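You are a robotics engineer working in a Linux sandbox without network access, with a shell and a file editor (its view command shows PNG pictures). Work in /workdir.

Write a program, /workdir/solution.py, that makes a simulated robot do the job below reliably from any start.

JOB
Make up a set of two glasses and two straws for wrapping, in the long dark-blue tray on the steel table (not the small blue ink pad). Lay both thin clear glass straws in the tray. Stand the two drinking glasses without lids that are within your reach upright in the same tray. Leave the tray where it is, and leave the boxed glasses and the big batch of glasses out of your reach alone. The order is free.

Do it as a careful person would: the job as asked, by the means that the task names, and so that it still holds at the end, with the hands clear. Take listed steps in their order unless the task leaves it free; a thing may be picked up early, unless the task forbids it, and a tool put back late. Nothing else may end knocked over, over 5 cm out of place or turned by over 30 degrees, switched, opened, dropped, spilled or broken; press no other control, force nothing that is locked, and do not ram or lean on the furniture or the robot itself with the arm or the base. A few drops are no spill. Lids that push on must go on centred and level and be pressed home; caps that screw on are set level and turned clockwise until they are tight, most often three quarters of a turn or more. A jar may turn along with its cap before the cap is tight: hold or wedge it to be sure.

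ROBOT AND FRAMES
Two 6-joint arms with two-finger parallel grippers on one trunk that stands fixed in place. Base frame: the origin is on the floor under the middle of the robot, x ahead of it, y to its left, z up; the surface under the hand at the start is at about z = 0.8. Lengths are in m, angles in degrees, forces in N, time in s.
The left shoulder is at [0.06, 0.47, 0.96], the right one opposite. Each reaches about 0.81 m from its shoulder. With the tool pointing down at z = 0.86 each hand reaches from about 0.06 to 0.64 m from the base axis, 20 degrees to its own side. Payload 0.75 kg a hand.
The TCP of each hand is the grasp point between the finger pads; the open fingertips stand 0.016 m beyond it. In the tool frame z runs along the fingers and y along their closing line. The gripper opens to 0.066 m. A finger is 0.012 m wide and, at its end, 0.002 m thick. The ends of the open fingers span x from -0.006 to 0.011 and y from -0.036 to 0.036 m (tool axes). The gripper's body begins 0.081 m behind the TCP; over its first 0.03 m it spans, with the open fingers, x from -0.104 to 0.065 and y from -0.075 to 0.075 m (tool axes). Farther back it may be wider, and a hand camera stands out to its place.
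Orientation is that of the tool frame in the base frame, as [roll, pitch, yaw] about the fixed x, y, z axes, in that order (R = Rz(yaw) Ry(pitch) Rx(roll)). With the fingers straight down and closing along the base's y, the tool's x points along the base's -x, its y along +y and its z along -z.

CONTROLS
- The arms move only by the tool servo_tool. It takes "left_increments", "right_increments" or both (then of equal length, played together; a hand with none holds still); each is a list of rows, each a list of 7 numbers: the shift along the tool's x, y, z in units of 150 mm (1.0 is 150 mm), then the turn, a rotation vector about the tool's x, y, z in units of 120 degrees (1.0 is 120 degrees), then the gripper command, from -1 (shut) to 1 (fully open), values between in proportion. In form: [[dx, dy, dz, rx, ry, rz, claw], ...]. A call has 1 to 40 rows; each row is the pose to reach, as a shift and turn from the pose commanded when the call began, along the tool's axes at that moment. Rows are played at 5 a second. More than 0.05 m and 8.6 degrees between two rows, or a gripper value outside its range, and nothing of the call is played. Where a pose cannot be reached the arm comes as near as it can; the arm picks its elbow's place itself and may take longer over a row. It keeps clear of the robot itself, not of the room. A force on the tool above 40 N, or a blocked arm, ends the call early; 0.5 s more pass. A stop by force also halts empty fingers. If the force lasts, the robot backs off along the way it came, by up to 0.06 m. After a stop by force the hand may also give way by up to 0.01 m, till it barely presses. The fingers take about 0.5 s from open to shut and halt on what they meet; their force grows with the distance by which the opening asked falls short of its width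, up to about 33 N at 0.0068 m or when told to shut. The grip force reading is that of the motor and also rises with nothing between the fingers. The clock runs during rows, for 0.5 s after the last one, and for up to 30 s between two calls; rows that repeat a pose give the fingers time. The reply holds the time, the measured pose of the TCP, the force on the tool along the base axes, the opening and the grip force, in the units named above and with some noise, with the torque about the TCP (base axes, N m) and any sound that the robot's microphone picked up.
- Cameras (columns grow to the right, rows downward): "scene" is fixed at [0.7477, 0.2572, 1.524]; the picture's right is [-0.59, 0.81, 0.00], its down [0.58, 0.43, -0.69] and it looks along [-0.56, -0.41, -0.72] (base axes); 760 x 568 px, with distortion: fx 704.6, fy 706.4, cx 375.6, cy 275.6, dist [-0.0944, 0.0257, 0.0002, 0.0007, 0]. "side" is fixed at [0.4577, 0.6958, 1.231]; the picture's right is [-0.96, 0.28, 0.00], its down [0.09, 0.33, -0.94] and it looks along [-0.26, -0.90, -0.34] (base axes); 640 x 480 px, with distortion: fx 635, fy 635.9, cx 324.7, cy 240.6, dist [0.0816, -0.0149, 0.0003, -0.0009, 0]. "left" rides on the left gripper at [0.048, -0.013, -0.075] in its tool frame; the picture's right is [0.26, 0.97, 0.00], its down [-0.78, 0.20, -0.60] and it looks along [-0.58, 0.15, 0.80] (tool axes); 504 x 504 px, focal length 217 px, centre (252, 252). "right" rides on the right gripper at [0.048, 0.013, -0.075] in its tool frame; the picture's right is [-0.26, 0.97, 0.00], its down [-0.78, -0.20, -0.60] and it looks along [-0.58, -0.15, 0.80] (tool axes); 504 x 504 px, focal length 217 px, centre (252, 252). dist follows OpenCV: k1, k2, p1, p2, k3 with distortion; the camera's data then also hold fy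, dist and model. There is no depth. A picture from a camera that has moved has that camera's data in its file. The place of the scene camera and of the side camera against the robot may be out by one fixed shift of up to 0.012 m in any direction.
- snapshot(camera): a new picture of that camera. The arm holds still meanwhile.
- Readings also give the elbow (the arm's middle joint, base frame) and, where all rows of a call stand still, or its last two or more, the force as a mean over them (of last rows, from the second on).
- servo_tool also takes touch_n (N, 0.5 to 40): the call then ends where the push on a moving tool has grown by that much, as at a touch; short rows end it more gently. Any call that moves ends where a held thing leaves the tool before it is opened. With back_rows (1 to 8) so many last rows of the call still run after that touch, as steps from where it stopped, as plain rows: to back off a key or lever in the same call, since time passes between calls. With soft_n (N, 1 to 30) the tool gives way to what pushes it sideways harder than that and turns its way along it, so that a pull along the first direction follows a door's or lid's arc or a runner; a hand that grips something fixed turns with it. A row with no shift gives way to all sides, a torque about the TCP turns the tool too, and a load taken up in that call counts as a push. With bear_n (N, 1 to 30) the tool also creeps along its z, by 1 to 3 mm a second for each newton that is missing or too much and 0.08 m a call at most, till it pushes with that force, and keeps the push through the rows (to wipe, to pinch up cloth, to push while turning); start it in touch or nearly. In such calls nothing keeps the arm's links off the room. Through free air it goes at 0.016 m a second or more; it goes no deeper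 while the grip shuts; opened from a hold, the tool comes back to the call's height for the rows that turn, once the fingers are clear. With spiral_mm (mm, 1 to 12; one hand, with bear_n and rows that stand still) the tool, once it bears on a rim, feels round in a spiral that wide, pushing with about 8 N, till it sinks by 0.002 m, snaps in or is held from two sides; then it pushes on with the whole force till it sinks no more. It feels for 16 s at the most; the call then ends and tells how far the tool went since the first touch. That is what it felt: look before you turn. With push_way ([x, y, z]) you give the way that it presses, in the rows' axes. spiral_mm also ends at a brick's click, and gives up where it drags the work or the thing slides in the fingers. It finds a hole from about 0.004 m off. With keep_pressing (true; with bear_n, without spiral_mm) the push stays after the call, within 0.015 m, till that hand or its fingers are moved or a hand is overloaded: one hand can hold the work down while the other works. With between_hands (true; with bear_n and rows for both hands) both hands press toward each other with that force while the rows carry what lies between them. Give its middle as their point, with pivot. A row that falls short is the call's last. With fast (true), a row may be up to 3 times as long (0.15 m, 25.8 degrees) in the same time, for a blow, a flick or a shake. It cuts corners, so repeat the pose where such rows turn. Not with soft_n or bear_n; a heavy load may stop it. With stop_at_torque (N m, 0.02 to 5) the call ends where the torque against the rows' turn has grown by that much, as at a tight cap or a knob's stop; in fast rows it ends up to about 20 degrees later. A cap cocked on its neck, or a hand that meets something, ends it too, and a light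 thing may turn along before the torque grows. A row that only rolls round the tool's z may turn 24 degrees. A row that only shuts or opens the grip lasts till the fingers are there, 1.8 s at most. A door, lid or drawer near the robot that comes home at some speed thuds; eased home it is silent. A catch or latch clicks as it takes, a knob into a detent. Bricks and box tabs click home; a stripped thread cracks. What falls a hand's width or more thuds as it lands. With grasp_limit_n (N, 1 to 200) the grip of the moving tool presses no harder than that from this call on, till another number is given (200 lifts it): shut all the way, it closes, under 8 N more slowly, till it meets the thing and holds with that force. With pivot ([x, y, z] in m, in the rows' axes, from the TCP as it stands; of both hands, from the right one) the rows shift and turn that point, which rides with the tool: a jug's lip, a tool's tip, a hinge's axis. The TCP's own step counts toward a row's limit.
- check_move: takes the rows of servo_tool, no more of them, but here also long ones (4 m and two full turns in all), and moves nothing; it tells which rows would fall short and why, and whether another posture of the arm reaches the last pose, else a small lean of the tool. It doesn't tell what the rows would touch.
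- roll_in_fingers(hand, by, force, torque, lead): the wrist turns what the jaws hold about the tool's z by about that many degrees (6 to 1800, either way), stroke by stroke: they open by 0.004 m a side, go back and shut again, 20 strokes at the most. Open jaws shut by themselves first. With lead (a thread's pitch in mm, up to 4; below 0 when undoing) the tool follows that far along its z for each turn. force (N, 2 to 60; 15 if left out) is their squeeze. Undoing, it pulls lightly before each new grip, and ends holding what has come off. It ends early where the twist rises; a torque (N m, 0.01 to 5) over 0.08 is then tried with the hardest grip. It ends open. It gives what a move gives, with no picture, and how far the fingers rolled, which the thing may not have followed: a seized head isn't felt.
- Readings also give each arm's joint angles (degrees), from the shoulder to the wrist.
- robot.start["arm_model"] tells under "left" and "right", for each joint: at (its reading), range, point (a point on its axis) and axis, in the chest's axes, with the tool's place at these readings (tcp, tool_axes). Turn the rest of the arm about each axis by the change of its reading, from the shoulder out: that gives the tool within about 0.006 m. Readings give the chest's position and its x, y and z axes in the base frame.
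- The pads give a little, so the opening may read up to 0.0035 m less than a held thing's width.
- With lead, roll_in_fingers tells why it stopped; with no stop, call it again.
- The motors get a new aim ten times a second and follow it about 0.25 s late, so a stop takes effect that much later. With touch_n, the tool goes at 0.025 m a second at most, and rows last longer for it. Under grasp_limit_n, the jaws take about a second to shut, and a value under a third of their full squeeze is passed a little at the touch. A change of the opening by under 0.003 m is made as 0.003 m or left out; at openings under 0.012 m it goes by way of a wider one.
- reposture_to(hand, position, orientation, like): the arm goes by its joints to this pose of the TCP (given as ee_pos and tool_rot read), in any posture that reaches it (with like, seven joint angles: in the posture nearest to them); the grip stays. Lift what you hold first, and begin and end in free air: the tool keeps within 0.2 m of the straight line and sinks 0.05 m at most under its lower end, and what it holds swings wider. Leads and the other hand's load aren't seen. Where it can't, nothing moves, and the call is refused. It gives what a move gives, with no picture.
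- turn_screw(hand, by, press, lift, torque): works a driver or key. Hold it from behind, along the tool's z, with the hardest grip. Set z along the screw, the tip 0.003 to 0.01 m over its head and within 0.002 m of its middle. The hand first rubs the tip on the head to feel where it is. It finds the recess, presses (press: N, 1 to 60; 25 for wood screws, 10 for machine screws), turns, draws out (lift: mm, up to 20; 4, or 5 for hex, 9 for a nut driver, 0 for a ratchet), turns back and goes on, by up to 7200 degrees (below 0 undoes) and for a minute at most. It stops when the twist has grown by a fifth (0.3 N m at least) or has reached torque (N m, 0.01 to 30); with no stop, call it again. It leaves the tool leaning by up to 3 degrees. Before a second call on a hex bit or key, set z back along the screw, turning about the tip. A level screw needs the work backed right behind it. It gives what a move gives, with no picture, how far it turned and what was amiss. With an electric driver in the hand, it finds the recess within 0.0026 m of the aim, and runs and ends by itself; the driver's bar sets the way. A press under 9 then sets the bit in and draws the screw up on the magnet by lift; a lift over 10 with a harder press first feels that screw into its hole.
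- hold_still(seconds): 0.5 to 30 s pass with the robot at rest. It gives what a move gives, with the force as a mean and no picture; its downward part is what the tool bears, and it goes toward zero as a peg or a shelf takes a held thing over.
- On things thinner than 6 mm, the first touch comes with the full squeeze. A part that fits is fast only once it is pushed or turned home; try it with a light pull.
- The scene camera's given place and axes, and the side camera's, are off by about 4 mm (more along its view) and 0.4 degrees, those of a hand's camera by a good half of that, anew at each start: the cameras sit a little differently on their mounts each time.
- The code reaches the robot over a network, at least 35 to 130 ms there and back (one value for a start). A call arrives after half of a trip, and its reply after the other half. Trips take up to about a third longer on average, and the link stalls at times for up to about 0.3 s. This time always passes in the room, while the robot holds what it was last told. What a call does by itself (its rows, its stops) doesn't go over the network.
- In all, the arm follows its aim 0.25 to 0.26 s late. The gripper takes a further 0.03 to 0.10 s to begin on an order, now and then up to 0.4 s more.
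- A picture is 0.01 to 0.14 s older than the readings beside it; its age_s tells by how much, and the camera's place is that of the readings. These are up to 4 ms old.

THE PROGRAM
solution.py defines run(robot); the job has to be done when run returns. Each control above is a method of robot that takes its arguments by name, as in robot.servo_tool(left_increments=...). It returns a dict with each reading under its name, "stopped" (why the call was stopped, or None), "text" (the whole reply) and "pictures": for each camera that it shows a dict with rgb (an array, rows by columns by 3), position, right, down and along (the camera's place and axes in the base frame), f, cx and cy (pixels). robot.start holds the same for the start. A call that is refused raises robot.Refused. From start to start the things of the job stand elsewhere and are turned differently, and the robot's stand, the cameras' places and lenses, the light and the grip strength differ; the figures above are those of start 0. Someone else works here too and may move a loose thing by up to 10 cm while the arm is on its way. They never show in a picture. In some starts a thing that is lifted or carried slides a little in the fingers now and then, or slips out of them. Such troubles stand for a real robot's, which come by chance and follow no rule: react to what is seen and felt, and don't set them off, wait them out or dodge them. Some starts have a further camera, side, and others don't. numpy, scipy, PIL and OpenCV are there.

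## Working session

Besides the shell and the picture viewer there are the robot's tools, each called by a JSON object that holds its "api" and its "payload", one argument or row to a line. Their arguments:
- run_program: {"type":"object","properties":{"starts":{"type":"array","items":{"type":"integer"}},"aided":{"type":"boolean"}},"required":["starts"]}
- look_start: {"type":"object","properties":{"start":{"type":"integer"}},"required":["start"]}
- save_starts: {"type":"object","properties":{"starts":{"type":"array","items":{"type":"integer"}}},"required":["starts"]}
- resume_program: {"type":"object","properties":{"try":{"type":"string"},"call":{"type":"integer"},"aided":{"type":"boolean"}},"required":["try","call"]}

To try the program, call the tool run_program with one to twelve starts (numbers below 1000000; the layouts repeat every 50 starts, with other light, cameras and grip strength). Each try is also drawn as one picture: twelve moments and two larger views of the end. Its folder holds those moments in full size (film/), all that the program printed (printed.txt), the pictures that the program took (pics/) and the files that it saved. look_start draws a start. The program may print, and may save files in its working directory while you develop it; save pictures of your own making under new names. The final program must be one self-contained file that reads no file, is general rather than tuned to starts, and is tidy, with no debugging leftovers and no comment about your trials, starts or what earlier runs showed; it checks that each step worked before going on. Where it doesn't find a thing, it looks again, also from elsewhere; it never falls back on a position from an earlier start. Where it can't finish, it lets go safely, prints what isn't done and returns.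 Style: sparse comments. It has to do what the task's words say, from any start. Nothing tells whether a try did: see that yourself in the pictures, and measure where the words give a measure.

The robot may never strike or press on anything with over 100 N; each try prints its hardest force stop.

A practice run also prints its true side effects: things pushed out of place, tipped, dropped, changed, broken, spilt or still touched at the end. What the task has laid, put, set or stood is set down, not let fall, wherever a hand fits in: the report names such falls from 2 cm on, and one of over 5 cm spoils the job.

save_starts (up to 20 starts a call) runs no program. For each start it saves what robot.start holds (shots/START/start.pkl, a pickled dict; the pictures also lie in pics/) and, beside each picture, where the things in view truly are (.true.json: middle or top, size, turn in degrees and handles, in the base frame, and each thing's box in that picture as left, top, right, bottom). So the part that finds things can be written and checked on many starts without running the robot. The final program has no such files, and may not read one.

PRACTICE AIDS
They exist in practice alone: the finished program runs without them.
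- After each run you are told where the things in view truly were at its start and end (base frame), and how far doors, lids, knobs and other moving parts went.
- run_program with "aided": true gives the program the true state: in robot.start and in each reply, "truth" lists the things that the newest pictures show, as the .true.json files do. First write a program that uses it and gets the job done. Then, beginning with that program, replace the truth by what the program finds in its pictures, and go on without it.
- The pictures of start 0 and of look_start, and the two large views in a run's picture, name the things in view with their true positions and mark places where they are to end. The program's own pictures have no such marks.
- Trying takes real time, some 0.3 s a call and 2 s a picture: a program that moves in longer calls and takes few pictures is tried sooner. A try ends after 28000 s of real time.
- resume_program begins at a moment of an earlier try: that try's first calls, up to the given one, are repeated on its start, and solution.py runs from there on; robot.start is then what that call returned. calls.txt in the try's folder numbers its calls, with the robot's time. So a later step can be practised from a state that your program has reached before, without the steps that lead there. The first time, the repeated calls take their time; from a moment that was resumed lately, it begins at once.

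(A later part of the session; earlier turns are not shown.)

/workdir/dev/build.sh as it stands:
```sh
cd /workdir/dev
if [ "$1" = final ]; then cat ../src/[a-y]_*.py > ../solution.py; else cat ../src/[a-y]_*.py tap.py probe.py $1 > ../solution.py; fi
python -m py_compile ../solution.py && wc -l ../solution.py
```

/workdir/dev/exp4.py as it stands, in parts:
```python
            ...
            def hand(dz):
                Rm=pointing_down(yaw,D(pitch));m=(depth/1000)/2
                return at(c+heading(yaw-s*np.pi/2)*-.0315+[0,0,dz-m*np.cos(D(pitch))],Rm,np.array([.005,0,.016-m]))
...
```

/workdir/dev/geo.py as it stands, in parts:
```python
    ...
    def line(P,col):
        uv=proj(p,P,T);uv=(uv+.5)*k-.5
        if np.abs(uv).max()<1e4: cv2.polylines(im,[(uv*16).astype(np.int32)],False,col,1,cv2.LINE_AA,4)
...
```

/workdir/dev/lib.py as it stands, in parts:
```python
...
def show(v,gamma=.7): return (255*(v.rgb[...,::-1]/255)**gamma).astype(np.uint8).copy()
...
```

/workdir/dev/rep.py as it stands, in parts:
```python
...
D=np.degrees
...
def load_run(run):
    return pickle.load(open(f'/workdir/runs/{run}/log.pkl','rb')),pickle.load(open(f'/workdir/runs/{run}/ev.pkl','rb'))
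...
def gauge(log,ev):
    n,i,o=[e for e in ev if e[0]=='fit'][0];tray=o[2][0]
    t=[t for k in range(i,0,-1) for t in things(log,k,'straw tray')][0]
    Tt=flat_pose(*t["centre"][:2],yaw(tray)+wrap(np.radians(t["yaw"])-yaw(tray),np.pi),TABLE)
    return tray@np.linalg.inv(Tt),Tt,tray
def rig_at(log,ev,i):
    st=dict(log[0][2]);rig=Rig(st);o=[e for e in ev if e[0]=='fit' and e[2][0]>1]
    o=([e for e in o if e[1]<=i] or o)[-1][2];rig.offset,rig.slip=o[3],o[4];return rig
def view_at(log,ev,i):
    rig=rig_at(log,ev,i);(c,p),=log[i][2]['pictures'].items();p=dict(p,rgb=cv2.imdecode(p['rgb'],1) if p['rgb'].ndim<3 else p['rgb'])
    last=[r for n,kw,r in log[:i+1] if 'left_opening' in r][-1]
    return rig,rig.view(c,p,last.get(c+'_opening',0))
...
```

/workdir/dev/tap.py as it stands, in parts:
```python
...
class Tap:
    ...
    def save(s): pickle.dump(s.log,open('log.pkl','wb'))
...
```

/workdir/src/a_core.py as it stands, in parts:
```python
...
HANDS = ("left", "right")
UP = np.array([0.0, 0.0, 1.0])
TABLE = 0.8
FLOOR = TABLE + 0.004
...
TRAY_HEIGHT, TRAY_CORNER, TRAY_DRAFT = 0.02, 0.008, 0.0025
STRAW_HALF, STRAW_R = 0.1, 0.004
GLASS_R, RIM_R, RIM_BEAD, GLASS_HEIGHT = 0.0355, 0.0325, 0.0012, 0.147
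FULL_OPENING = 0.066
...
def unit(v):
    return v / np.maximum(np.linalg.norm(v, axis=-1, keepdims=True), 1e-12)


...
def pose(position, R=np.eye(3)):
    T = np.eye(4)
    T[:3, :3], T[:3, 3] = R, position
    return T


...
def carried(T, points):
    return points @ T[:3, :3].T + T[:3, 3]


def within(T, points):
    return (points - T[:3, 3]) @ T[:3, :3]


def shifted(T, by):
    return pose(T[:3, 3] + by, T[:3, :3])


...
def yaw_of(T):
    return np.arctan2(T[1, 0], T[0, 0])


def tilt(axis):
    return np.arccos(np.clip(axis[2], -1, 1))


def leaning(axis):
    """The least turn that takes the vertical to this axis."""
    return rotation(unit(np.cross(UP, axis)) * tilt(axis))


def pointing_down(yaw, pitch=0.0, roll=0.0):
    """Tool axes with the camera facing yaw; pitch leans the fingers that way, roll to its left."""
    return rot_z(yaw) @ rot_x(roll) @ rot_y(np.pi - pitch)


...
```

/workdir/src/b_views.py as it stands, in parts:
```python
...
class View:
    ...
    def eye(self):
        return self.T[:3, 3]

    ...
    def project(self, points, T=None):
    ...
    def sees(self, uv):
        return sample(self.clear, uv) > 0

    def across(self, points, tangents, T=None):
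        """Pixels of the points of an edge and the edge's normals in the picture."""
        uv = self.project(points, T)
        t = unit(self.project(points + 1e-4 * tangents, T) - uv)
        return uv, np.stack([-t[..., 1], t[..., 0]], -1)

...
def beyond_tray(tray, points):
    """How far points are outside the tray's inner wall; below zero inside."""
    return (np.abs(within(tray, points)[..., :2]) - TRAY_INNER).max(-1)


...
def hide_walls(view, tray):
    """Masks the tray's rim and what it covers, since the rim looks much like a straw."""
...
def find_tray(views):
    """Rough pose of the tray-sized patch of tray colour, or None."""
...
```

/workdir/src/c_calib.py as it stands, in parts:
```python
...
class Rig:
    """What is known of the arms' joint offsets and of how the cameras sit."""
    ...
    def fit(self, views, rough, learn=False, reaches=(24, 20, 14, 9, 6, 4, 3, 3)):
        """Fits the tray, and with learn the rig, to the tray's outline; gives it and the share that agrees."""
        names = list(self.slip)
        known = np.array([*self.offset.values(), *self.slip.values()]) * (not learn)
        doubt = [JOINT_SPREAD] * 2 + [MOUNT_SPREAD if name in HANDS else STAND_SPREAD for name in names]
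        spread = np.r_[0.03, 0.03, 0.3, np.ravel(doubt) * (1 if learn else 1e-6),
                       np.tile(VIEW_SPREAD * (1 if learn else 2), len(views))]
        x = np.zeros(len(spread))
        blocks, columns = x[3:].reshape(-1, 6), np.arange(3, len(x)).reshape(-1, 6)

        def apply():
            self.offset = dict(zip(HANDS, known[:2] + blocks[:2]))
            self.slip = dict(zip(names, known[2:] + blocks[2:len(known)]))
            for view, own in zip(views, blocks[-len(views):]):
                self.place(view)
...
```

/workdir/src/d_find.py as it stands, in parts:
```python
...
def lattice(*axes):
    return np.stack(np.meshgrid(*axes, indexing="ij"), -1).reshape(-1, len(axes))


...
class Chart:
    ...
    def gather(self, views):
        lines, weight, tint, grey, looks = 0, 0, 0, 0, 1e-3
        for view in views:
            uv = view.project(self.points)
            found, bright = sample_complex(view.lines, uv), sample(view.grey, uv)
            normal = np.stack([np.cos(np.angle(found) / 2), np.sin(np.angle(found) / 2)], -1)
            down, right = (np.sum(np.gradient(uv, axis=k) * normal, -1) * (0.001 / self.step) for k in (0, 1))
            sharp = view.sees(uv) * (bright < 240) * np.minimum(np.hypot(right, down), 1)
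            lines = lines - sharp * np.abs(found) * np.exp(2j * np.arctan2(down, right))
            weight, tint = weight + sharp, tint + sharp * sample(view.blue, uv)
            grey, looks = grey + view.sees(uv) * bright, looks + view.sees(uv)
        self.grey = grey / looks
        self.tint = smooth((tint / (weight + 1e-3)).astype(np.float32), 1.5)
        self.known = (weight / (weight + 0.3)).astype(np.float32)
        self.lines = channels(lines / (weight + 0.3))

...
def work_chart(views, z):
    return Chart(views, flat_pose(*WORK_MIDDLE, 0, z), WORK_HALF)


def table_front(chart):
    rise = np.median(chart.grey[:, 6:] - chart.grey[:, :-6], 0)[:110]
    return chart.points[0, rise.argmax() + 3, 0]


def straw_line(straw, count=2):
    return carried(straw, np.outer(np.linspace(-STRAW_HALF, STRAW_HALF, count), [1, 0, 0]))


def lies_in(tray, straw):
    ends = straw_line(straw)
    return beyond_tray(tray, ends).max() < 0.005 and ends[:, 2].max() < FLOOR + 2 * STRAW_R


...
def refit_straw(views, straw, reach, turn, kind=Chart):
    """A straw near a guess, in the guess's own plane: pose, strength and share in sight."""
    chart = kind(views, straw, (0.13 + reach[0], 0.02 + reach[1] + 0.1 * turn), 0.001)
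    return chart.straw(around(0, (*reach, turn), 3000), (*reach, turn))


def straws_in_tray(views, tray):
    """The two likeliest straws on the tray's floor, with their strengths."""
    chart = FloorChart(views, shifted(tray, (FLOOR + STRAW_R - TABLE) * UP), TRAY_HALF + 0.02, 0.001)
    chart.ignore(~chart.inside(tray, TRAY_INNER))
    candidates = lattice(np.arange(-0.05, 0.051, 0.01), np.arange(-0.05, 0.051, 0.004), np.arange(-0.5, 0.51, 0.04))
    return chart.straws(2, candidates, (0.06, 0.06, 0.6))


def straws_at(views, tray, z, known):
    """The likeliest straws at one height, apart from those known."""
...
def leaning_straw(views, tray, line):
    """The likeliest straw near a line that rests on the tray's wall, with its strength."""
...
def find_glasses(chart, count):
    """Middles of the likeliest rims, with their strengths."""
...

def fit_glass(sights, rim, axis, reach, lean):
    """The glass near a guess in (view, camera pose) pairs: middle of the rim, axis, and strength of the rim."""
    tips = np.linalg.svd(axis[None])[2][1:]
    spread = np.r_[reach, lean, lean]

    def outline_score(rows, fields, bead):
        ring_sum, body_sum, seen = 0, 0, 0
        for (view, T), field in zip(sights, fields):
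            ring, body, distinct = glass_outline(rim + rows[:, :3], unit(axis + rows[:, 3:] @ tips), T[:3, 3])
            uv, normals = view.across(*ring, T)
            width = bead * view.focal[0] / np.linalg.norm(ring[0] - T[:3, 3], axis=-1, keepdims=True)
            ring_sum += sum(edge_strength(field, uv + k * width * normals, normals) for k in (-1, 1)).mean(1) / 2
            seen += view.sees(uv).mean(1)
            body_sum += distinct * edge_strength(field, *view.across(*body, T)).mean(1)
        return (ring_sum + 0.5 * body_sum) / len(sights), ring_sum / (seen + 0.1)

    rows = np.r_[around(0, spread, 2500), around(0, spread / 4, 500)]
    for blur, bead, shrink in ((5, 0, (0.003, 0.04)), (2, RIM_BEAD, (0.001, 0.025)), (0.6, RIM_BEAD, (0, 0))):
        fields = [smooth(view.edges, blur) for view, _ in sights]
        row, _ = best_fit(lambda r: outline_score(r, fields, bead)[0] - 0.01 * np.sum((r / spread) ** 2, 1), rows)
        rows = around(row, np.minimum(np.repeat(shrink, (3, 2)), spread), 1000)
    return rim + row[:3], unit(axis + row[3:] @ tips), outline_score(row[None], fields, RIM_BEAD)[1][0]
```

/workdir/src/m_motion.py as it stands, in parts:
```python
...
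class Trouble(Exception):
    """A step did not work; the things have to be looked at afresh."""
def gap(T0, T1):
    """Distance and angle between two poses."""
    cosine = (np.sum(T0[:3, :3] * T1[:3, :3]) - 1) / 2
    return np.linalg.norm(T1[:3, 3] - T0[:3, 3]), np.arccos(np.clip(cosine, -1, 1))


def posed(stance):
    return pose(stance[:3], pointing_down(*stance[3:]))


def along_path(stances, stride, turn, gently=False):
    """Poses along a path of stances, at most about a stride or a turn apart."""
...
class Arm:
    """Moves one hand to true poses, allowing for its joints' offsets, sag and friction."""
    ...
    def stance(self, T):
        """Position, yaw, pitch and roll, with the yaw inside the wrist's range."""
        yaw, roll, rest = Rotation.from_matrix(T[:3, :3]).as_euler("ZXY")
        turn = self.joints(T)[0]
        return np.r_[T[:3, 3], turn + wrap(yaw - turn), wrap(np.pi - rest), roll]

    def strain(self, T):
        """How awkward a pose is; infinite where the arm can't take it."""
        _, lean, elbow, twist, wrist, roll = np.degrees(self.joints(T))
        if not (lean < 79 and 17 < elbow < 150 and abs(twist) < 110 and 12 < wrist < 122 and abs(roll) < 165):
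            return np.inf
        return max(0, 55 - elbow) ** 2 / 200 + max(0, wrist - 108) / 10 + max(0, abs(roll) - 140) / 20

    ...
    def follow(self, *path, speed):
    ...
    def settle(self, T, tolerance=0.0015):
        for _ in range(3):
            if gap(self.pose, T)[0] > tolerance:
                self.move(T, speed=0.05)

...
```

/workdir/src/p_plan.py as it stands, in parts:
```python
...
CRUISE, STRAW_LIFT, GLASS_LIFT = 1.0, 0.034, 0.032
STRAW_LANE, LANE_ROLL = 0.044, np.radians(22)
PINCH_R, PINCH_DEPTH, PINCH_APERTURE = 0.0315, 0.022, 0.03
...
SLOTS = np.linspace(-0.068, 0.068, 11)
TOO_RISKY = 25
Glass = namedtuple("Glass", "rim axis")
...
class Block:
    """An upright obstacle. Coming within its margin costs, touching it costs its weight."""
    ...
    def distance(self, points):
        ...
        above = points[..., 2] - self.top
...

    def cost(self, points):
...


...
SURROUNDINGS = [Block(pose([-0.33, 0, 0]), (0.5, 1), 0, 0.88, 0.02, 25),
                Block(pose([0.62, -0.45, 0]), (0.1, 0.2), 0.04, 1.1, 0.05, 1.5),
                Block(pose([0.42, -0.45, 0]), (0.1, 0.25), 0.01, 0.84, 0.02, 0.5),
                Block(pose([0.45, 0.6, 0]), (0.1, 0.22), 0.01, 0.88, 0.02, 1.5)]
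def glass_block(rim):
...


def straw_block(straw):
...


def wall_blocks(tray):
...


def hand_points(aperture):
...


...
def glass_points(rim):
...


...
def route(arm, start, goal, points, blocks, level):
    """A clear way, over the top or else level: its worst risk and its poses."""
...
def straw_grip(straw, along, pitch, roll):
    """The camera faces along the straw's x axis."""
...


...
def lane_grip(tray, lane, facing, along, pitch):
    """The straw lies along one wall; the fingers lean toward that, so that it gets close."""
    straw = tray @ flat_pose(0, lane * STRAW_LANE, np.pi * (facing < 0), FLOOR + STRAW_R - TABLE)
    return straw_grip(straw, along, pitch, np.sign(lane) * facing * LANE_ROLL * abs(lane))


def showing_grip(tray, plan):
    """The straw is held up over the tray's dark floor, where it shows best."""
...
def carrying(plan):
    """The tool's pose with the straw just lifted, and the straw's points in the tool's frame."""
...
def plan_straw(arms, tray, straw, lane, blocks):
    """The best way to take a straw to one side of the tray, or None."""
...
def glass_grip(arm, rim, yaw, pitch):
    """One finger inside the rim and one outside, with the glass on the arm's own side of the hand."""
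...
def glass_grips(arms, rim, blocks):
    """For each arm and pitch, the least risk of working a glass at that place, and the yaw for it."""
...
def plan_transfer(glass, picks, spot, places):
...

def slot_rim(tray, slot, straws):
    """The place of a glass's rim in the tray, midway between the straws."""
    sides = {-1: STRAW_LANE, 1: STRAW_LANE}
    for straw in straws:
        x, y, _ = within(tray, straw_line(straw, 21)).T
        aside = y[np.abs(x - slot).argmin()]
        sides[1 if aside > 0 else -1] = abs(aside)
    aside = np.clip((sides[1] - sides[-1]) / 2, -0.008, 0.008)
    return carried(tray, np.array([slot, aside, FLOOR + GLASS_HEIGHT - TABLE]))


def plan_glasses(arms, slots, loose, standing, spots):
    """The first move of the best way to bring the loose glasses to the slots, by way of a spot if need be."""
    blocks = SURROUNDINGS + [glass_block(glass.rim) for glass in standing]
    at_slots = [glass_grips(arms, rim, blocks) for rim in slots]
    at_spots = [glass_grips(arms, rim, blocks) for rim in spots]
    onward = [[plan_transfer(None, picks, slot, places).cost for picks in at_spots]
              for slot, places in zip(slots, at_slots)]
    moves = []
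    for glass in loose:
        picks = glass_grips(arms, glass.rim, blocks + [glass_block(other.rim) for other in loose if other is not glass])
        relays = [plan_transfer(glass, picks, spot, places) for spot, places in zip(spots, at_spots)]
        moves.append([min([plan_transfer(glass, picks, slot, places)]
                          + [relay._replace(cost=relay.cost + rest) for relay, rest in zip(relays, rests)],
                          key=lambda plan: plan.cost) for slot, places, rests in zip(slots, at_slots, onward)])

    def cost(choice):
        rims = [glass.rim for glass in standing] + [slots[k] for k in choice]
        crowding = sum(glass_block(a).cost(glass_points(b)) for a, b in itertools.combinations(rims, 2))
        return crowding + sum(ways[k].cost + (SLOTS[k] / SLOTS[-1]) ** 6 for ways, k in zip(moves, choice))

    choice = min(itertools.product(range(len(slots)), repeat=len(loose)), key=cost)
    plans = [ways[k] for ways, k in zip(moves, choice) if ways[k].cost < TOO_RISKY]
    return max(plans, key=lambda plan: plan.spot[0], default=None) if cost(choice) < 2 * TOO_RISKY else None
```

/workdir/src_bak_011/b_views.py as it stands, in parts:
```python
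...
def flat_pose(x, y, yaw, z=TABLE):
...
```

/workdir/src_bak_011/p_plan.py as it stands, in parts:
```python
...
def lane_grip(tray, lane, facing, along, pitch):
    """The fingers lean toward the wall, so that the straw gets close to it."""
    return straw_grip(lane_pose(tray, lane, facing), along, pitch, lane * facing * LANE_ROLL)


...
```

```bash
cd /workdir/src && python - <<'EOF'
s=open('p_plan.py').read()
s=s.replace("np.sign(lane) * facing * LANE_ROLL * abs(lane))","lane * facing * LANE_ROLL)")
a=s.index("def slot_rim(");b=s.index("def plan_glasses(")
s=s[:a]+'''def slots_in(tray, straws):
    """Places for a glass's rim in the tray, midway between the straws, each with its cost."""
    lines = [within(tray, straw_line(straw, 41)) for straw in straws if beyond_tray(tray, straw_line(straw, 9)).min() < 0]
    slots = []
    for x in SLOTS:
        sides = [line[np.abs(line[:, 0] - x).argmin(), 1] for line in lines]
        left, right = (min([side * y for y in sides if side * y > 0], default=STRAW_LANE) for side in (1, -1))
        aside = np.clip((left - right) / 2, -0.008, 0.008)
        overlap = max(GLASS_R + STRAW_R - min(left - aside, right + aside), 0)
        rim = carried(tray, np.array([x, aside, FLOOR + GLASS_HEIGHT - TABLE]))
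        slots.append((rim, (x / SLOTS[-1]) ** 6 + (overlap / 0.004) ** 3))
    return slots


'''+s[b:]
s=s.replace('''    blocks = SURROUNDINGS + [glass_block(glass.rim) for glass in standing]
''','''    slots, slot_costs = zip(*slots)
    blocks = SURROUNDINGS + [glass_block(glass.rim) for glass in standing]
''')
s=s.replace("ways[k].cost + (SLOTS[k] / SLOTS[-1]) ** 6 for","ways[k].cost + slot_costs[k] for")
open('p_plan.py','w').write(s)
EOF
cat > r_job.py <<'EOF'
# ---------------------------------------------------------------- the job

# Places of the left hand (x, y, z, yaw, pitch, roll) that show the table from many sides; mirrored for the right.
PARK = (0.24, 0.42, 1.1, -35, 0, 0)
SURVEY = ((0.23, 0.26, 1.04, -100, 15, 30), (0.36, 0.13, 1.05, -150, -10, -5), (0.29, 0.18, 1.03, -90, -25, 15),
          (0.21, 0.21, 1.03, -90, -20, 30), (0.34, 0.0, 1.03, -30, 25, 20), (0.36, 0.09, 1.03, 60, -25, -15),
          (0.23, 0.08, 1.05, 70, -20, -25), (0.33, 0.15, 1.03, -20, 0, -30))
ALL_THINGS = Block(np.eye(4), (2, 2), 0, TABLE + GLASS_HEIGHT, 0.03, 30)
STRAW_SEEN, LAID_SEEN, GLASS_SEEN, TRAY_SEEN = 0.22, 0.09, 0.24, 0.3
STRAW_HOLD, GLASS_HOLD = (0.003, 0.011), (0.0012, 0.012)
STRAW_HOVER, GLASS_HOVER = 0.024 * UP, (PINCH_DEPTH + 0.014) * UP
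UPRIGHT = np.radians(4)
ROUNDS, MOVES = 10, 10

Load = namedtuple("Load", "home points")


def mirrored(arm, place):
    x, y, z, yaw, pitch, roll = place
    return posed(np.r_[x, arm.side * y, z, np.radians([arm.side * yaw, pitch, arm.side * roll])])


def without(things, *gone):
    return [thing for thing in things if not any(thing is one for one in gone)]


def same_straw(one, other):
    aside = within(flat_pose(*one[:2, 3], yaw_of(one)), straw_line(other))
    return np.abs(aside[:, 1]).max() < 0.018 and abs(aside[:, 0].mean()) < 0.18


def holding(arm, held, rim, yaw, pitch):
    """The tool's pose that has the held glass upright with its rim at that place."""
    R = pointing_down(yaw, pitch)
    R = leaning(R @ held[:3, 2]).T @ R
    return pose(rim - R @ held[:3, 3], R)


class Job:
    def __init__(self, robot):
        self.robot, self.rig = robot, Rig(robot.start)
        self.arms = [Arm(robot, self.rig, hand) for hand in HANDS]
        self.random = np.random.default_rng(0)
        self.tray, self.front, self.straws, self.glasses, self.missed = None, None, [], [], []

    # Looking

    def look(self, camera):
        reply = self.robot.snapshot(camera=camera)
        opening = {arm.hand: arm.opening for arm in self.arms}.get(camera)
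        return self.rig.view(camera, reply["pictures"][camera], opening)

    def tour(self, vary):
        for arm in self.arms:
            self.park(arm)
        views = [self.look(camera) for camera in self.robot.start["pictures"] if camera not in HANDS]
        for arm in self.arms:
            arm.aperture = FULL_OPENING
            for place in SURVEY:
                changes = self.random.uniform(-1, 1, (8, 6)) * [0.03, 0.04, 0, 15, 5, 5] * vary
                options = [mirrored(arm, place + change) for change in changes]
                self.travel(arm, next((T for T in options if arm.strain(T) < 1), mirrored(arm, place)), [ALL_THINGS])
                views.append(self.look(arm.hand))
            self.park(arm)
        return views

    def survey(self, again):
        views = self.tour(vary=again)
        self.tray = self.locate_tray(views)
        self.front = table_front(work_chart(views, TABLE + STRAW_R))
        self.glasses = self.locate_glasses(views)
        self.straws = self.locate_straws(views, again)

    def locate_tray(self, views):
        guesses = [guess for guess in (self.tray, find_tray(views)) if guess is not None]
        if not guesses:
            raise Trouble("the tray was not found")
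        guess = max(guesses, key=lambda one: self.rig.fit(views, one)[1])
        tray, share = self.rig.fit(views, guess, learn=self.tray is None)
        if share < 1.5 * TRAY_SEEN:
            raise Trouble("the tray was not seen clearly")
        return tray

    def locate_glasses(self, views):
        glasses = []
        for rim, strength in find_glasses(work_chart(views, TABLE + GLASS_HEIGHT + 0.002), 2):
            if strength > GLASS_SEEN:
                seeing = [view for view in views if view.sees(view.project(glass_points(rim))).mean() > 0.7]
                nearest = sorted(seeing or views, key=lambda view: np.linalg.norm(view.eye - rim))[:4]
                glasses.append(self.glass_at(*fit_glass(nearest, rim, UP, (0.006, 0.006, 0.006), 0.15)[:2]))
        return glasses

    def glass_at(self, rim, axis):
        if tilt(axis) > UPRIGHT:
            return Glass(rim, axis)
        return Glass(np.r_[rim[:2], GLASS_HEIGHT + (FLOOR if beyond_tray(self.tray, rim) < 0 else TABLE)], UP)

    def locate_laid(self, views):
        return [straw for straw, strength in straws_in_tray(views, self.tray)
                if strength > LAID_SEEN and lies_in(self.tray, straw)]

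    def locate_straws(self, views, may_lean):
        straws = self.locate_laid(views)
        if len(straws) < 2:
            for view in views:
                hide_walls(view, self.tray)
            found = straws_at(views, self.tray, TABLE + STRAW_R, straws)
            if may_lean:
                lines = straws_at(views, self.tray, TABLE + TRAY_HEIGHT, straws)
                found += [leaning_straw(views, self.tray, line) for line, _ in lines + found]
            for straw, strength in sorted(found, key=lambda one: -one[1]):
                if strength > STRAW_SEEN and not any(same_straw(straw, other) for other in straws):
                    straws.append(straw)
        return straws[:2]

    def tray_from(self, view):
        """The tray as this one picture shows it, which takes out what error is left in the arm."""
        tray, share = self.rig.fit([view], self.tray, reaches=(14, 9, 6, 4, 3))
        seen_from = view.T
        self.rig.place(view)
        tray = view.T @ np.linalg.inv(seen_from) @ tray
        if share < TRAY_SEEN or gap(tray, self.tray)[0] > 0.015:
            return self.tray
        return flat_pose(*tray[:2, 3], yaw_of(tray), TABLE)

    # How far the job is

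    def standing(self):
        return [glass for glass in self.glasses
                if tilt(glass.axis) < UPRIGHT and beyond_tray(self.tray, glass.rim) < 0.008 - GLASS_R]

    def laid(self):
        """The straws in the tray that are out of the way of the glasses yet to come."""
        room = (0.033, 0.028, 0.0)[len(self.standing())]
        return [straw for straw in self.straws if lies_in(self.tray, straw)
                and (self.lane_of(straw) * within(self.tray, straw_line(straw, 7)[1:-1])[:, 1]).min() > room]

    def lane_of(self, straw):
        return 1 if within(self.tray, straw[:3, 3])[1] > 0 else -1

    def done(self):
        return len(self.laid()) == len(self.standing()) == 2

    # Going about

    def blocks(self, *but):
        return (SURROUNDINGS + [glass_block(glass.rim) for glass in without(self.glasses, *but)]
                + [straw_block(straw) for straw in without(self.straws, *but, *self.laid())])

    def travel(self, arm, goal, blocks, speed=0.18):
        points = hand_points(arm.aperture) if arm.load is None else np.r_[hand_points(arm.opening), arm.load.points]
        worst, path = route(arm, arm.pose, goal, points, blocks, level=arm.load is not None)
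        if worst > TOO_RISKY:
            raise Trouble(f"the {arm.hand} arm has no clear way")
        arm.move(*path, speed=speed)

    def over_the_top(self, arm, goal):
        return route(arm, arm.pose, goal, hand_points(arm.aperture), self.blocks(), level=False)[1]

    def park(self, arm):
        goal = mirrored(arm, PARK)
        if gap(arm.pose, goal)[0] > 0.03:
            arm.move(*self.over_the_top(arm, goal))

    def approach(self, arm, goal, aperture):
        self.park(*without(self.arms, arm))
        if arm.pose[2, 3] < CRUISE - 0.05:
            arm.move(self.over_the_top(arm, goal)[0])
        arm.aperture = aperture
        self.travel(arm, goal, self.blocks() + wall_blocks(self.tray))

    def check_hold(self, arm, widths):
        if not widths[0] < arm.opening < widths[1]:
            raise Trouble(f"the {arm.hand} hand does not hold what it should")

    # Straws

    def next_straw(self, *away):
        """The best move of a straw, or None; the glasses in away are taken to be gone."""
        laid = self.laid()
        loose, lanes = without(self.straws, *laid), {-1, 1} - {self.lane_of(straw) for straw in laid}
        plans = [{lane: plan_straw(self.arms, self.tray, straw, lane, self.blocks(straw, *away)) for lane in lanes}
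                 for straw in loose]
        pairings = [[options[lane] for options, lane in zip(plans, order)]
                    for order in itertools.permutations(lanes, len(loose))]
        best = min(pairings, key=lambda pairing: sum(plan.cost if plan else 2 * TOO_RISKY for plan in pairing))
        return min(filter(None, best), key=lambda plan: plan.cost, default=None)

    def confirm_straw(self, arm, straw):
        """The straw as the hand's camera shows it. One that the survey found twice is taken on trust."""
        view = self.look(arm.hand)
        if lies_in(self.tray, straw):
            found, strength, _ = refit_straw([view], straw, (0.01, 0.01), 0.08, FloorChart)
        else:
            hide_walls(view, self.tray)
            found, strength, _ = refit_straw([view], straw, (0.015, 0.01), 0.08)
        if strength > 0.12:
            return found
        if not any(same_straw(straw, other) for other in self.missed):
            self.missed.append(straw)
            raise Trouble("the straw is not where it was")
        return straw

    def pick_straw(self, plan):
        arm, form = plan.arm, (plan.along, plan.pitch, plan.roll)
        self.approach(arm, shifted(straw_grip(plan.straw @ plan.way, *form), STRAW_HOVER), plan.aperture)
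        straw = self.confirm_straw(arm, plan.straw)
        grip = straw_grip(straw @ plan.way, *form)
        arm.settle(shifted(grip, STRAW_HOVER))
        arm.move(shifted(grip, 0.008 * UP), speed=0.05)
        arm.follow(shifted(grip, -(0.004 + 0.005 * abs(plan.roll)) * UP), speed=0.03)
        raised, points = carrying(plan._replace(straw=straw))
        arm.load, self.straws = Load(grip, points), without(self.straws, plan.straw)
        arm.grip(0, 6, grasp_limit_n=15)
        self.check_hold(arm, STRAW_HOLD)
        arm.move(raised, speed=0.06)
        self.check_hold(arm, STRAW_HOLD)

    def held_along(self, views, plan):
        """Where along the straw the fingers really hold it."""
        guess = views[0].tool @ np.linalg.inv(straw_grip(np.eye(4), plan.along, plan.pitch, 0))
        straw, strength, _ = refit_straw(views, guess, (0.035, 0.006), 0.04, FloorChart)
        return plan.along - (within(guess, straw[:3, 3])[0] if strength > LAID_SEEN else 0)

    def lay_straw(self, plan):
        self.pick_straw(plan)
        arm, showing = plan.arm, showing_grip(self.tray, plan)
        self.travel(arm, showing, self.blocks(), speed=0.1)
        self.check_hold(arm, STRAW_HOLD)
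        views = [self.look(arm.hand), self.look("scene")]
        tray = self.tray_from(views[0])
        lay = lane_grip(tray, plan.lane, plan.facing, self.held_along(views, plan), plan.pitch)
        for height, tolerance in ((0.028, 0.003), (0.01, 0.0015)):
            arm.move(shifted(lay, height * UP), speed=0.05)
            arm.settle(shifted(lay, height * UP), tolerance)
        arm.follow(lay, speed=0.03)
        arm.grip(0.014)
        arm.load = None
        clear = shifted(lay, 0.002 * plan.lane * tray[:3, 1] + 0.01 * UP)
        arm.move(clear, speed=0.025)
        arm.move(shifted(lay, 0.03 * UP), shifted(showing, 0.02 * UP), speed=0.06)
        self.confirm_laid(arm)

    def confirm_laid(self, arm):
        views = [self.look(arm.hand), self.look("scene")]
        outside = [straw for straw in self.straws if not lies_in(self.tray, straw)]
        expected = len(self.straws) - len(outside) + 1
        tray, share = self.rig.fit(views, self.tray, reaches=(14, 9, 6, 4, 3))
        if share > TRAY_SEEN:
            self.tray = tray
        inside = self.locate_laid(views)
        if len(inside) != expected:
            raise Trouble("a straw does not lie in the tray as it should")
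        self.straws = inside + outside

    # Glasses

    def free_spots(self):
        """Places for a glass on the bare table between the arms."""
        spots = lattice(np.arange(self.front + 0.06, 0.44, 0.03), np.arange(-0.13, 0.171, 0.03), [TABLE + GLASS_HEIGHT])
        return [spot for spot in spots if beyond_tray(self.tray, spot) > GLASS_R + 0.025
                and all(block.distance(spot * [1, 1, 0]) > GLASS_R + 0.02 for block in self.blocks())]

    def next_glass(self):
        standing = self.standing()
        loose = without(self.glasses, *standing)
        if loose:
            return plan_glasses(self.arms, slots_in(self.tray, self.straws), loose, standing, self.free_spots())

    def make_room(self):
        """The move of a glass that stands in a straw's way, or None."""
        for away in [*itertools.combinations(self.glasses, 1), self.glasses]:
            plan = self.next_straw(*away)
            if plan:
                start, load = carrying(plan)
                stances = [plan.arm.stance(T) for T in (start, showing_grip(self.tray, plan))]
                swept = np.concatenate([carried(T, np.r_[hand_points(plan.aperture), load] + STRAW_LIFT * UP)
                                        for T in along_path(stances, 0.03, 0.2)])
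                moves = []
                for glass, spot in itertools.product(away, self.free_spots()):
                    picks, places = (glass_grips(self.arms, rim, self.blocks(glass)) for rim in (glass.rim, spot))
                    move = plan_transfer(glass, picks, spot, places)
                    moves.append(move._replace(cost=move.cost + min(glass_block(spot).cost(swept), TOO_RISKY / 2)))
                return min((move for move in moves if move.cost < TOO_RISKY), key=lambda m: m.cost, default=None)

    def confirm_glass(self, arm, glass):
        rim, axis, strength = fit_glass([self.look(arm.hand)], glass.rim, glass.axis, (0.012, 0.012, 0.005), 0.12)
        if strength < 0.15:
            raise Trouble("the glass is not where it should be")
        return self.glass_at(rim, axis)

    def held_glass(self, view, guess):
        """The pose of the glass's rim in the hand."""
        rim, axis, strength = fit_glass([view], *(view.tool @ guess)[:3, [3, 2]].T, (0.012, 0.012, 0.025), 0.2)
        if strength < 0.15:
            raise Trouble("the glass was not seen in the hand")
        return np.linalg.inv(view.tool) @ pose(rim, leaning(axis))

    def pick_glass(self, plan):
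        """Lifts the glass; gives where it stood and how it sits in the hand."""
        arm = plan.arm
        self.approach(arm, shifted(glass_grip(arm, plan.glass.rim, plan.yaw, plan.pitch), GLASS_HOVER), PINCH_APERTURE)
        rim = self.confirm_glass(arm, plan.glass).rim
        grip = glass_grip(arm, rim, plan.yaw, plan.pitch)
        arm.settle(shifted(grip, GLASS_HOVER))
        arm.move(grip, speed=0.05)
        arm.settle(grip)
        arm.load, self.glasses = Load(grip, within(grip, glass_points(rim))), without(self.glasses, plan.glass)
        arm.grip(0, 6, grasp_limit_n=200)
        self.check_hold(arm, GLASS_HOLD)
        arm.move(shifted(grip, GLASS_LIFT * UP), speed=0.05)
        return rim, np.linalg.inv(grip) @ pose(rim)

    def move_glass(self, plan):
        arm, spot = plan.arm, plan.spot
        home, held = self.pick_glass(plan)

        def inspect():
            nonlocal held
            self.check_hold(arm, GLASS_HOLD)
            view = self.look(arm.hand)
            held = self.held_glass(view, held)
            arm.load = Load(holding(arm, held, home, plan.yaw, plan.pitch), carried(held, glass_points(np.zeros(3))))
            return view

        def over(height):
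            return holding(arm, held, spot + height * UP, plan.spot_yaw, plan.pitch)

        inspect()
        arm.settle(shifted(arm.load.home, GLASS_LIFT * UP), 0.004)
        self.travel(arm, over(GLASS_LIFT), self.blocks() + wall_blocks(self.tray), speed=0.1)
        for height, next_height in ((GLASS_LIFT, 0.012), (0.012, -0.004)):
            view = inspect()
            if beyond_tray(self.tray, plan.spot) < 0:
                spot = carried(self.tray_from(view), within(self.tray, plan.spot))
            arm.settle(over(height))
            arm.follow(over(next_height), speed=0.035)
        if arm.pose[2, 3] > over(0.005)[2, 3]:
            raise Trouble("the glass does not get down")
        arm.grip(0.026)
        arm.load = None
        self.glasses.append(Glass(spot, UP))
        arm.move(shifted(arm.pose, GLASS_HOVER + 0.004 * UP), speed=0.05)
        self.glasses[-1] = self.confirm_glass(arm, self.glasses[-1])

    # The whole

    def let_go(self, arm):
        """Puts back what the hand still holds, opens it and lifts it clear."""
        def level_with(T):
            return shifted(arm.pose, (T[2, 3] - arm.pose[2, 3]) * UP)

        if arm.opening > GLASS_HOLD[0]:
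            above = shifted(arm.load.home, GLASS_LIFT * UP)
            if gap(level_with(above), above)[0] > 0.01:
                with contextlib.suppress(Trouble):
                    arm.move(level_with(above), speed=0.05)
                    self.travel(arm, above, self.blocks(), speed=0.1)
            arm.follow(shifted(level_with(arm.load.home), -0.002 * UP), speed=0.03)
        arm.grip(0.024)
        arm.load = None
        arm.follow(shifted(arm.pose, 0.045 * UP), speed=0.05)

    def work(self):
        for _ in range(MOVES):
            if self.done():
                return
            plan = (self.next_straw() or self.make_room()) if without(self.straws, *self.laid()) else None
            plan = plan or self.next_glass()
            if plan is None:
                raise Trouble("nothing more can be moved")
            (self.lay_straw if isinstance(plan, StrawPlan) else self.move_glass)(plan)

    def run(self):
        short = 0
        for attempt in range(ROUNDS + 1):
            try:
                self.survey(again=attempt > 0)
                if self.done():
                    return
                short = short + 1 if len(self.straws) + len(self.glasses) < 4 else 0
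                if attempt < ROUNDS and short not in (1, 2):
                    self.work()
            except (Trouble, self.robot.Refused) as trouble:
                print(f"Looking afresh: {trouble}.")
                for arm in self.arms:
                    if arm.load:
                        self.let_go(arm)
        print(f"Not done: {2 - len(self.laid())} straws and {2 - len(self.standing())} glasses are not in the tray.")


def run(robot):
    Job(robot).run()
EOF
python - <<'EOF'
s=open('/workdir/src/d_find.py').read()
s=s.replace('''def fit_glass(sights, rim, axis, reach, lean):
    """The glass near a guess in (view, camera pose) pairs: middle of the rim, axis, and strength of the rim."""''','''def fit_glass(views, rim, axis, reach, lean):
    """The glass near a guess: the middle of its rim, its axis and the strength of the rim."""''')
s=s.replace("for (view, T), field in zip(sights, fields):","for view, field in zip(views, fields):")
s=s.replace("@ tips), T[:3, 3])","@ tips), view.eye)").replace("view.across(*ring, T)","view.across(*ring)").replace("ring[0] - T[:3, 3]","ring[0] - view.eye").replace("view.across(*body, T)","view.across(*body)")
s=s.replace("len(sights)","len(views)").replace("for view, _ in sights","for view in views")
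open('/workdir/src/d_find.py','w').write(s)
s=open('/workdir/src/b_views.py').read()
s=s.replace('''    def across(self, points, tangents, T=None):''','''    def across(self, points, tangents):''').replace('''        uv = self.project(points, T)
        t = unit(self.project(points + 1e-4 * tangents, T) - uv)''','''        uv = self.project(points)
        t = unit(self.project(points + 1e-4 * tangents) - uv)''')
open('/workdir/src/b_views.py','w').write(s)
EOF
cd ../dev && cat > probe.py <<'EOF'
import sys,traceback
ROUNDS=5
EV=[]
def _spy(owner,name,show=None):
    f=owner[name] if isinstance(owner,dict) else getattr(owner,name)
    def g(*a,**k):
        old=TAP.tag
        if not isinstance(owner,dict):TAP.tag=name
        try:out=f(*a,**k)
        finally:TAP.tag=old
        if show:EV.append((name,len(TAP.log)-1,show(a,k,out)))
        return out
    if isinstance(owner,dict):owner[name]=g
    else:setattr(owner,name,g)
def _plain(p):return p and {k:(v.hand if k=='arm' else v.rim if k=='glass' else v) for k,v in p._asdict().items()}
G_=globals()
_spy(G_,'fit_glass',lambda a,k,o:(a[1:],o));_spy(G_,'refit_straw',lambda a,k,o:(a[1:4],o,TAP.tag))
for n in('straws_at','straws_in_tray','find_glasses'):_spy(G_,n,lambda a,k,o:list(o))
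_spy(G_,'leaning_straw',lambda a,k,o:[o])
for n in('next_straw','next_glass','make_room'):_spy(Job,n,lambda a,k,o:_plain(o))
_spy(Job,'tray_from',lambda a,k,o:o)
_spy(Job,'survey',lambda a,k,o:(list(a[0].straws),[tuple(g) for g in a[0].glasses],len(a[0].laid()),len(a[0].standing())))
_fit=Rig.fit
def _f(s,views,rough,learn=False,**k):
    o=_fit(s,views,rough,learn,**k);EV.append(('fit',len(TAP.log)-1,(len(views),learn,o,dict(s.offset),dict(s.slip))));return o
Rig.fit=_f
for n in('lay_straw','pick_straw','move_glass','pick_glass','confirm_straw','held_along','confirm_laid','confirm_glass','held_glass','let_go','approach'):_spy(Job,n)
_T=Trouble.__init__
def _ti(s,*a):_T(s,*a);EV.append(('trouble',len(TAP.log)-1,a[0]))
Trouble.__init__=_ti
def run(robot):
    global TAP
    TAP=Tap(robot)
    try:Job(TAP).run()
    finally:TAP.save();pickle.dump(EV,open('ev.pkl','wb'))
EOF
sh build.sh && cat > t_job.py <<'EOF'
from rep import *
import time
class Fake:
    Refused=KeyError
    def __init__(s,d):s.start=d
def job_at(run,which=-1):
    log,ev=load_run(run);idx=[i for i,(n,kw,r) in enumerate(log) if n=='snapshot' and kw['tag']=='survey'];n=14+len(log[0][2]['pictures'])
    idx=[idx[k:k+n] for k in range(0,len(idx)-n+1,n)][which]
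    job=Job(Fake(log[0][2]));job.rig=rig_at(log,ev,idx[-1])
    for a in job.arms:a.rig=job.rig
    V=[view_at(log,ev,i)[1] for i in idx];job.tray=gauge(log,ev)[2];job.tour=lambda vary:V
    return job,log,ev,idx,V
if __name__=='__main__':
  for run in sys.argv[1:]:
    for which in(0,-1):
        job,log,ev,idx,V=job_at(run,which);t0=time.time();job.survey(True);t1=time.time();G=gauge(log,ev)[0]
        print(run,which,job.done(),round(t1-t0),[(within(job.tray,s[:3,3])*1000).round() for s in job.straws],[((within(job.tray,g.rim)*1000).round(),round(D(tilt(g.axis)))) for g in job.glasses])
        if which==0:p=job.next_straw();q=job.next_glass();print('   ',p.cost,q.cost,round(time.time()-t1))
EOF
python t_job.py 011_start1 011_start6 011_start22
```

```text
1533 ../solution.py
011_start1 0 False 11 [array([ 28., 132.,   4.]), array([ -1., 170.,   4.])] [(array([-173.,  167.,  147.]), 0), (array([177.,  55., 147.]), 0)]
    2.788541151003321 3.4088083294606615 2
011_start1 -1 True 8 [array([11., 39.,  8.]), array([ -2., -45.,   8.])] [(array([ 38.,  -5., 151.]), 0), (array([-50.,  -4., 151.]), 0)]
011_start6 0 False 11 [array([ 80., 240.,   4.]), array([ 10., 173.,   4.])] [(array([-149.,  227.,  147.]), 0), (array([152., 114., 147.]), 0)]
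    4.14649022573615 3.8013296273387254 4
011_start6 -1 True 8 [array([-9., 44.,  8.]), array([  1., -45.,   8.])] [(array([-43.,  -5., 151.]), 0), (array([ 55.,   4., 151.]), 0)]
011_start22 0 False 11 [array([-54., 144.,   4.]), array([-36.,  89.,   4.])] [(array([196., 164., 147.]), 0), (array([-213.,   92.,  147.]), 0)]
    0.014649855960641363 3.4030962982998956 2
011_start22 -1 True 9 [array([ 8., 46.,  8.]), array([ -1., -44.,   8.])] [(array([ 40.,  -2., 151.]), 0), (array([-54.,   4., 151.]), 0)]
```

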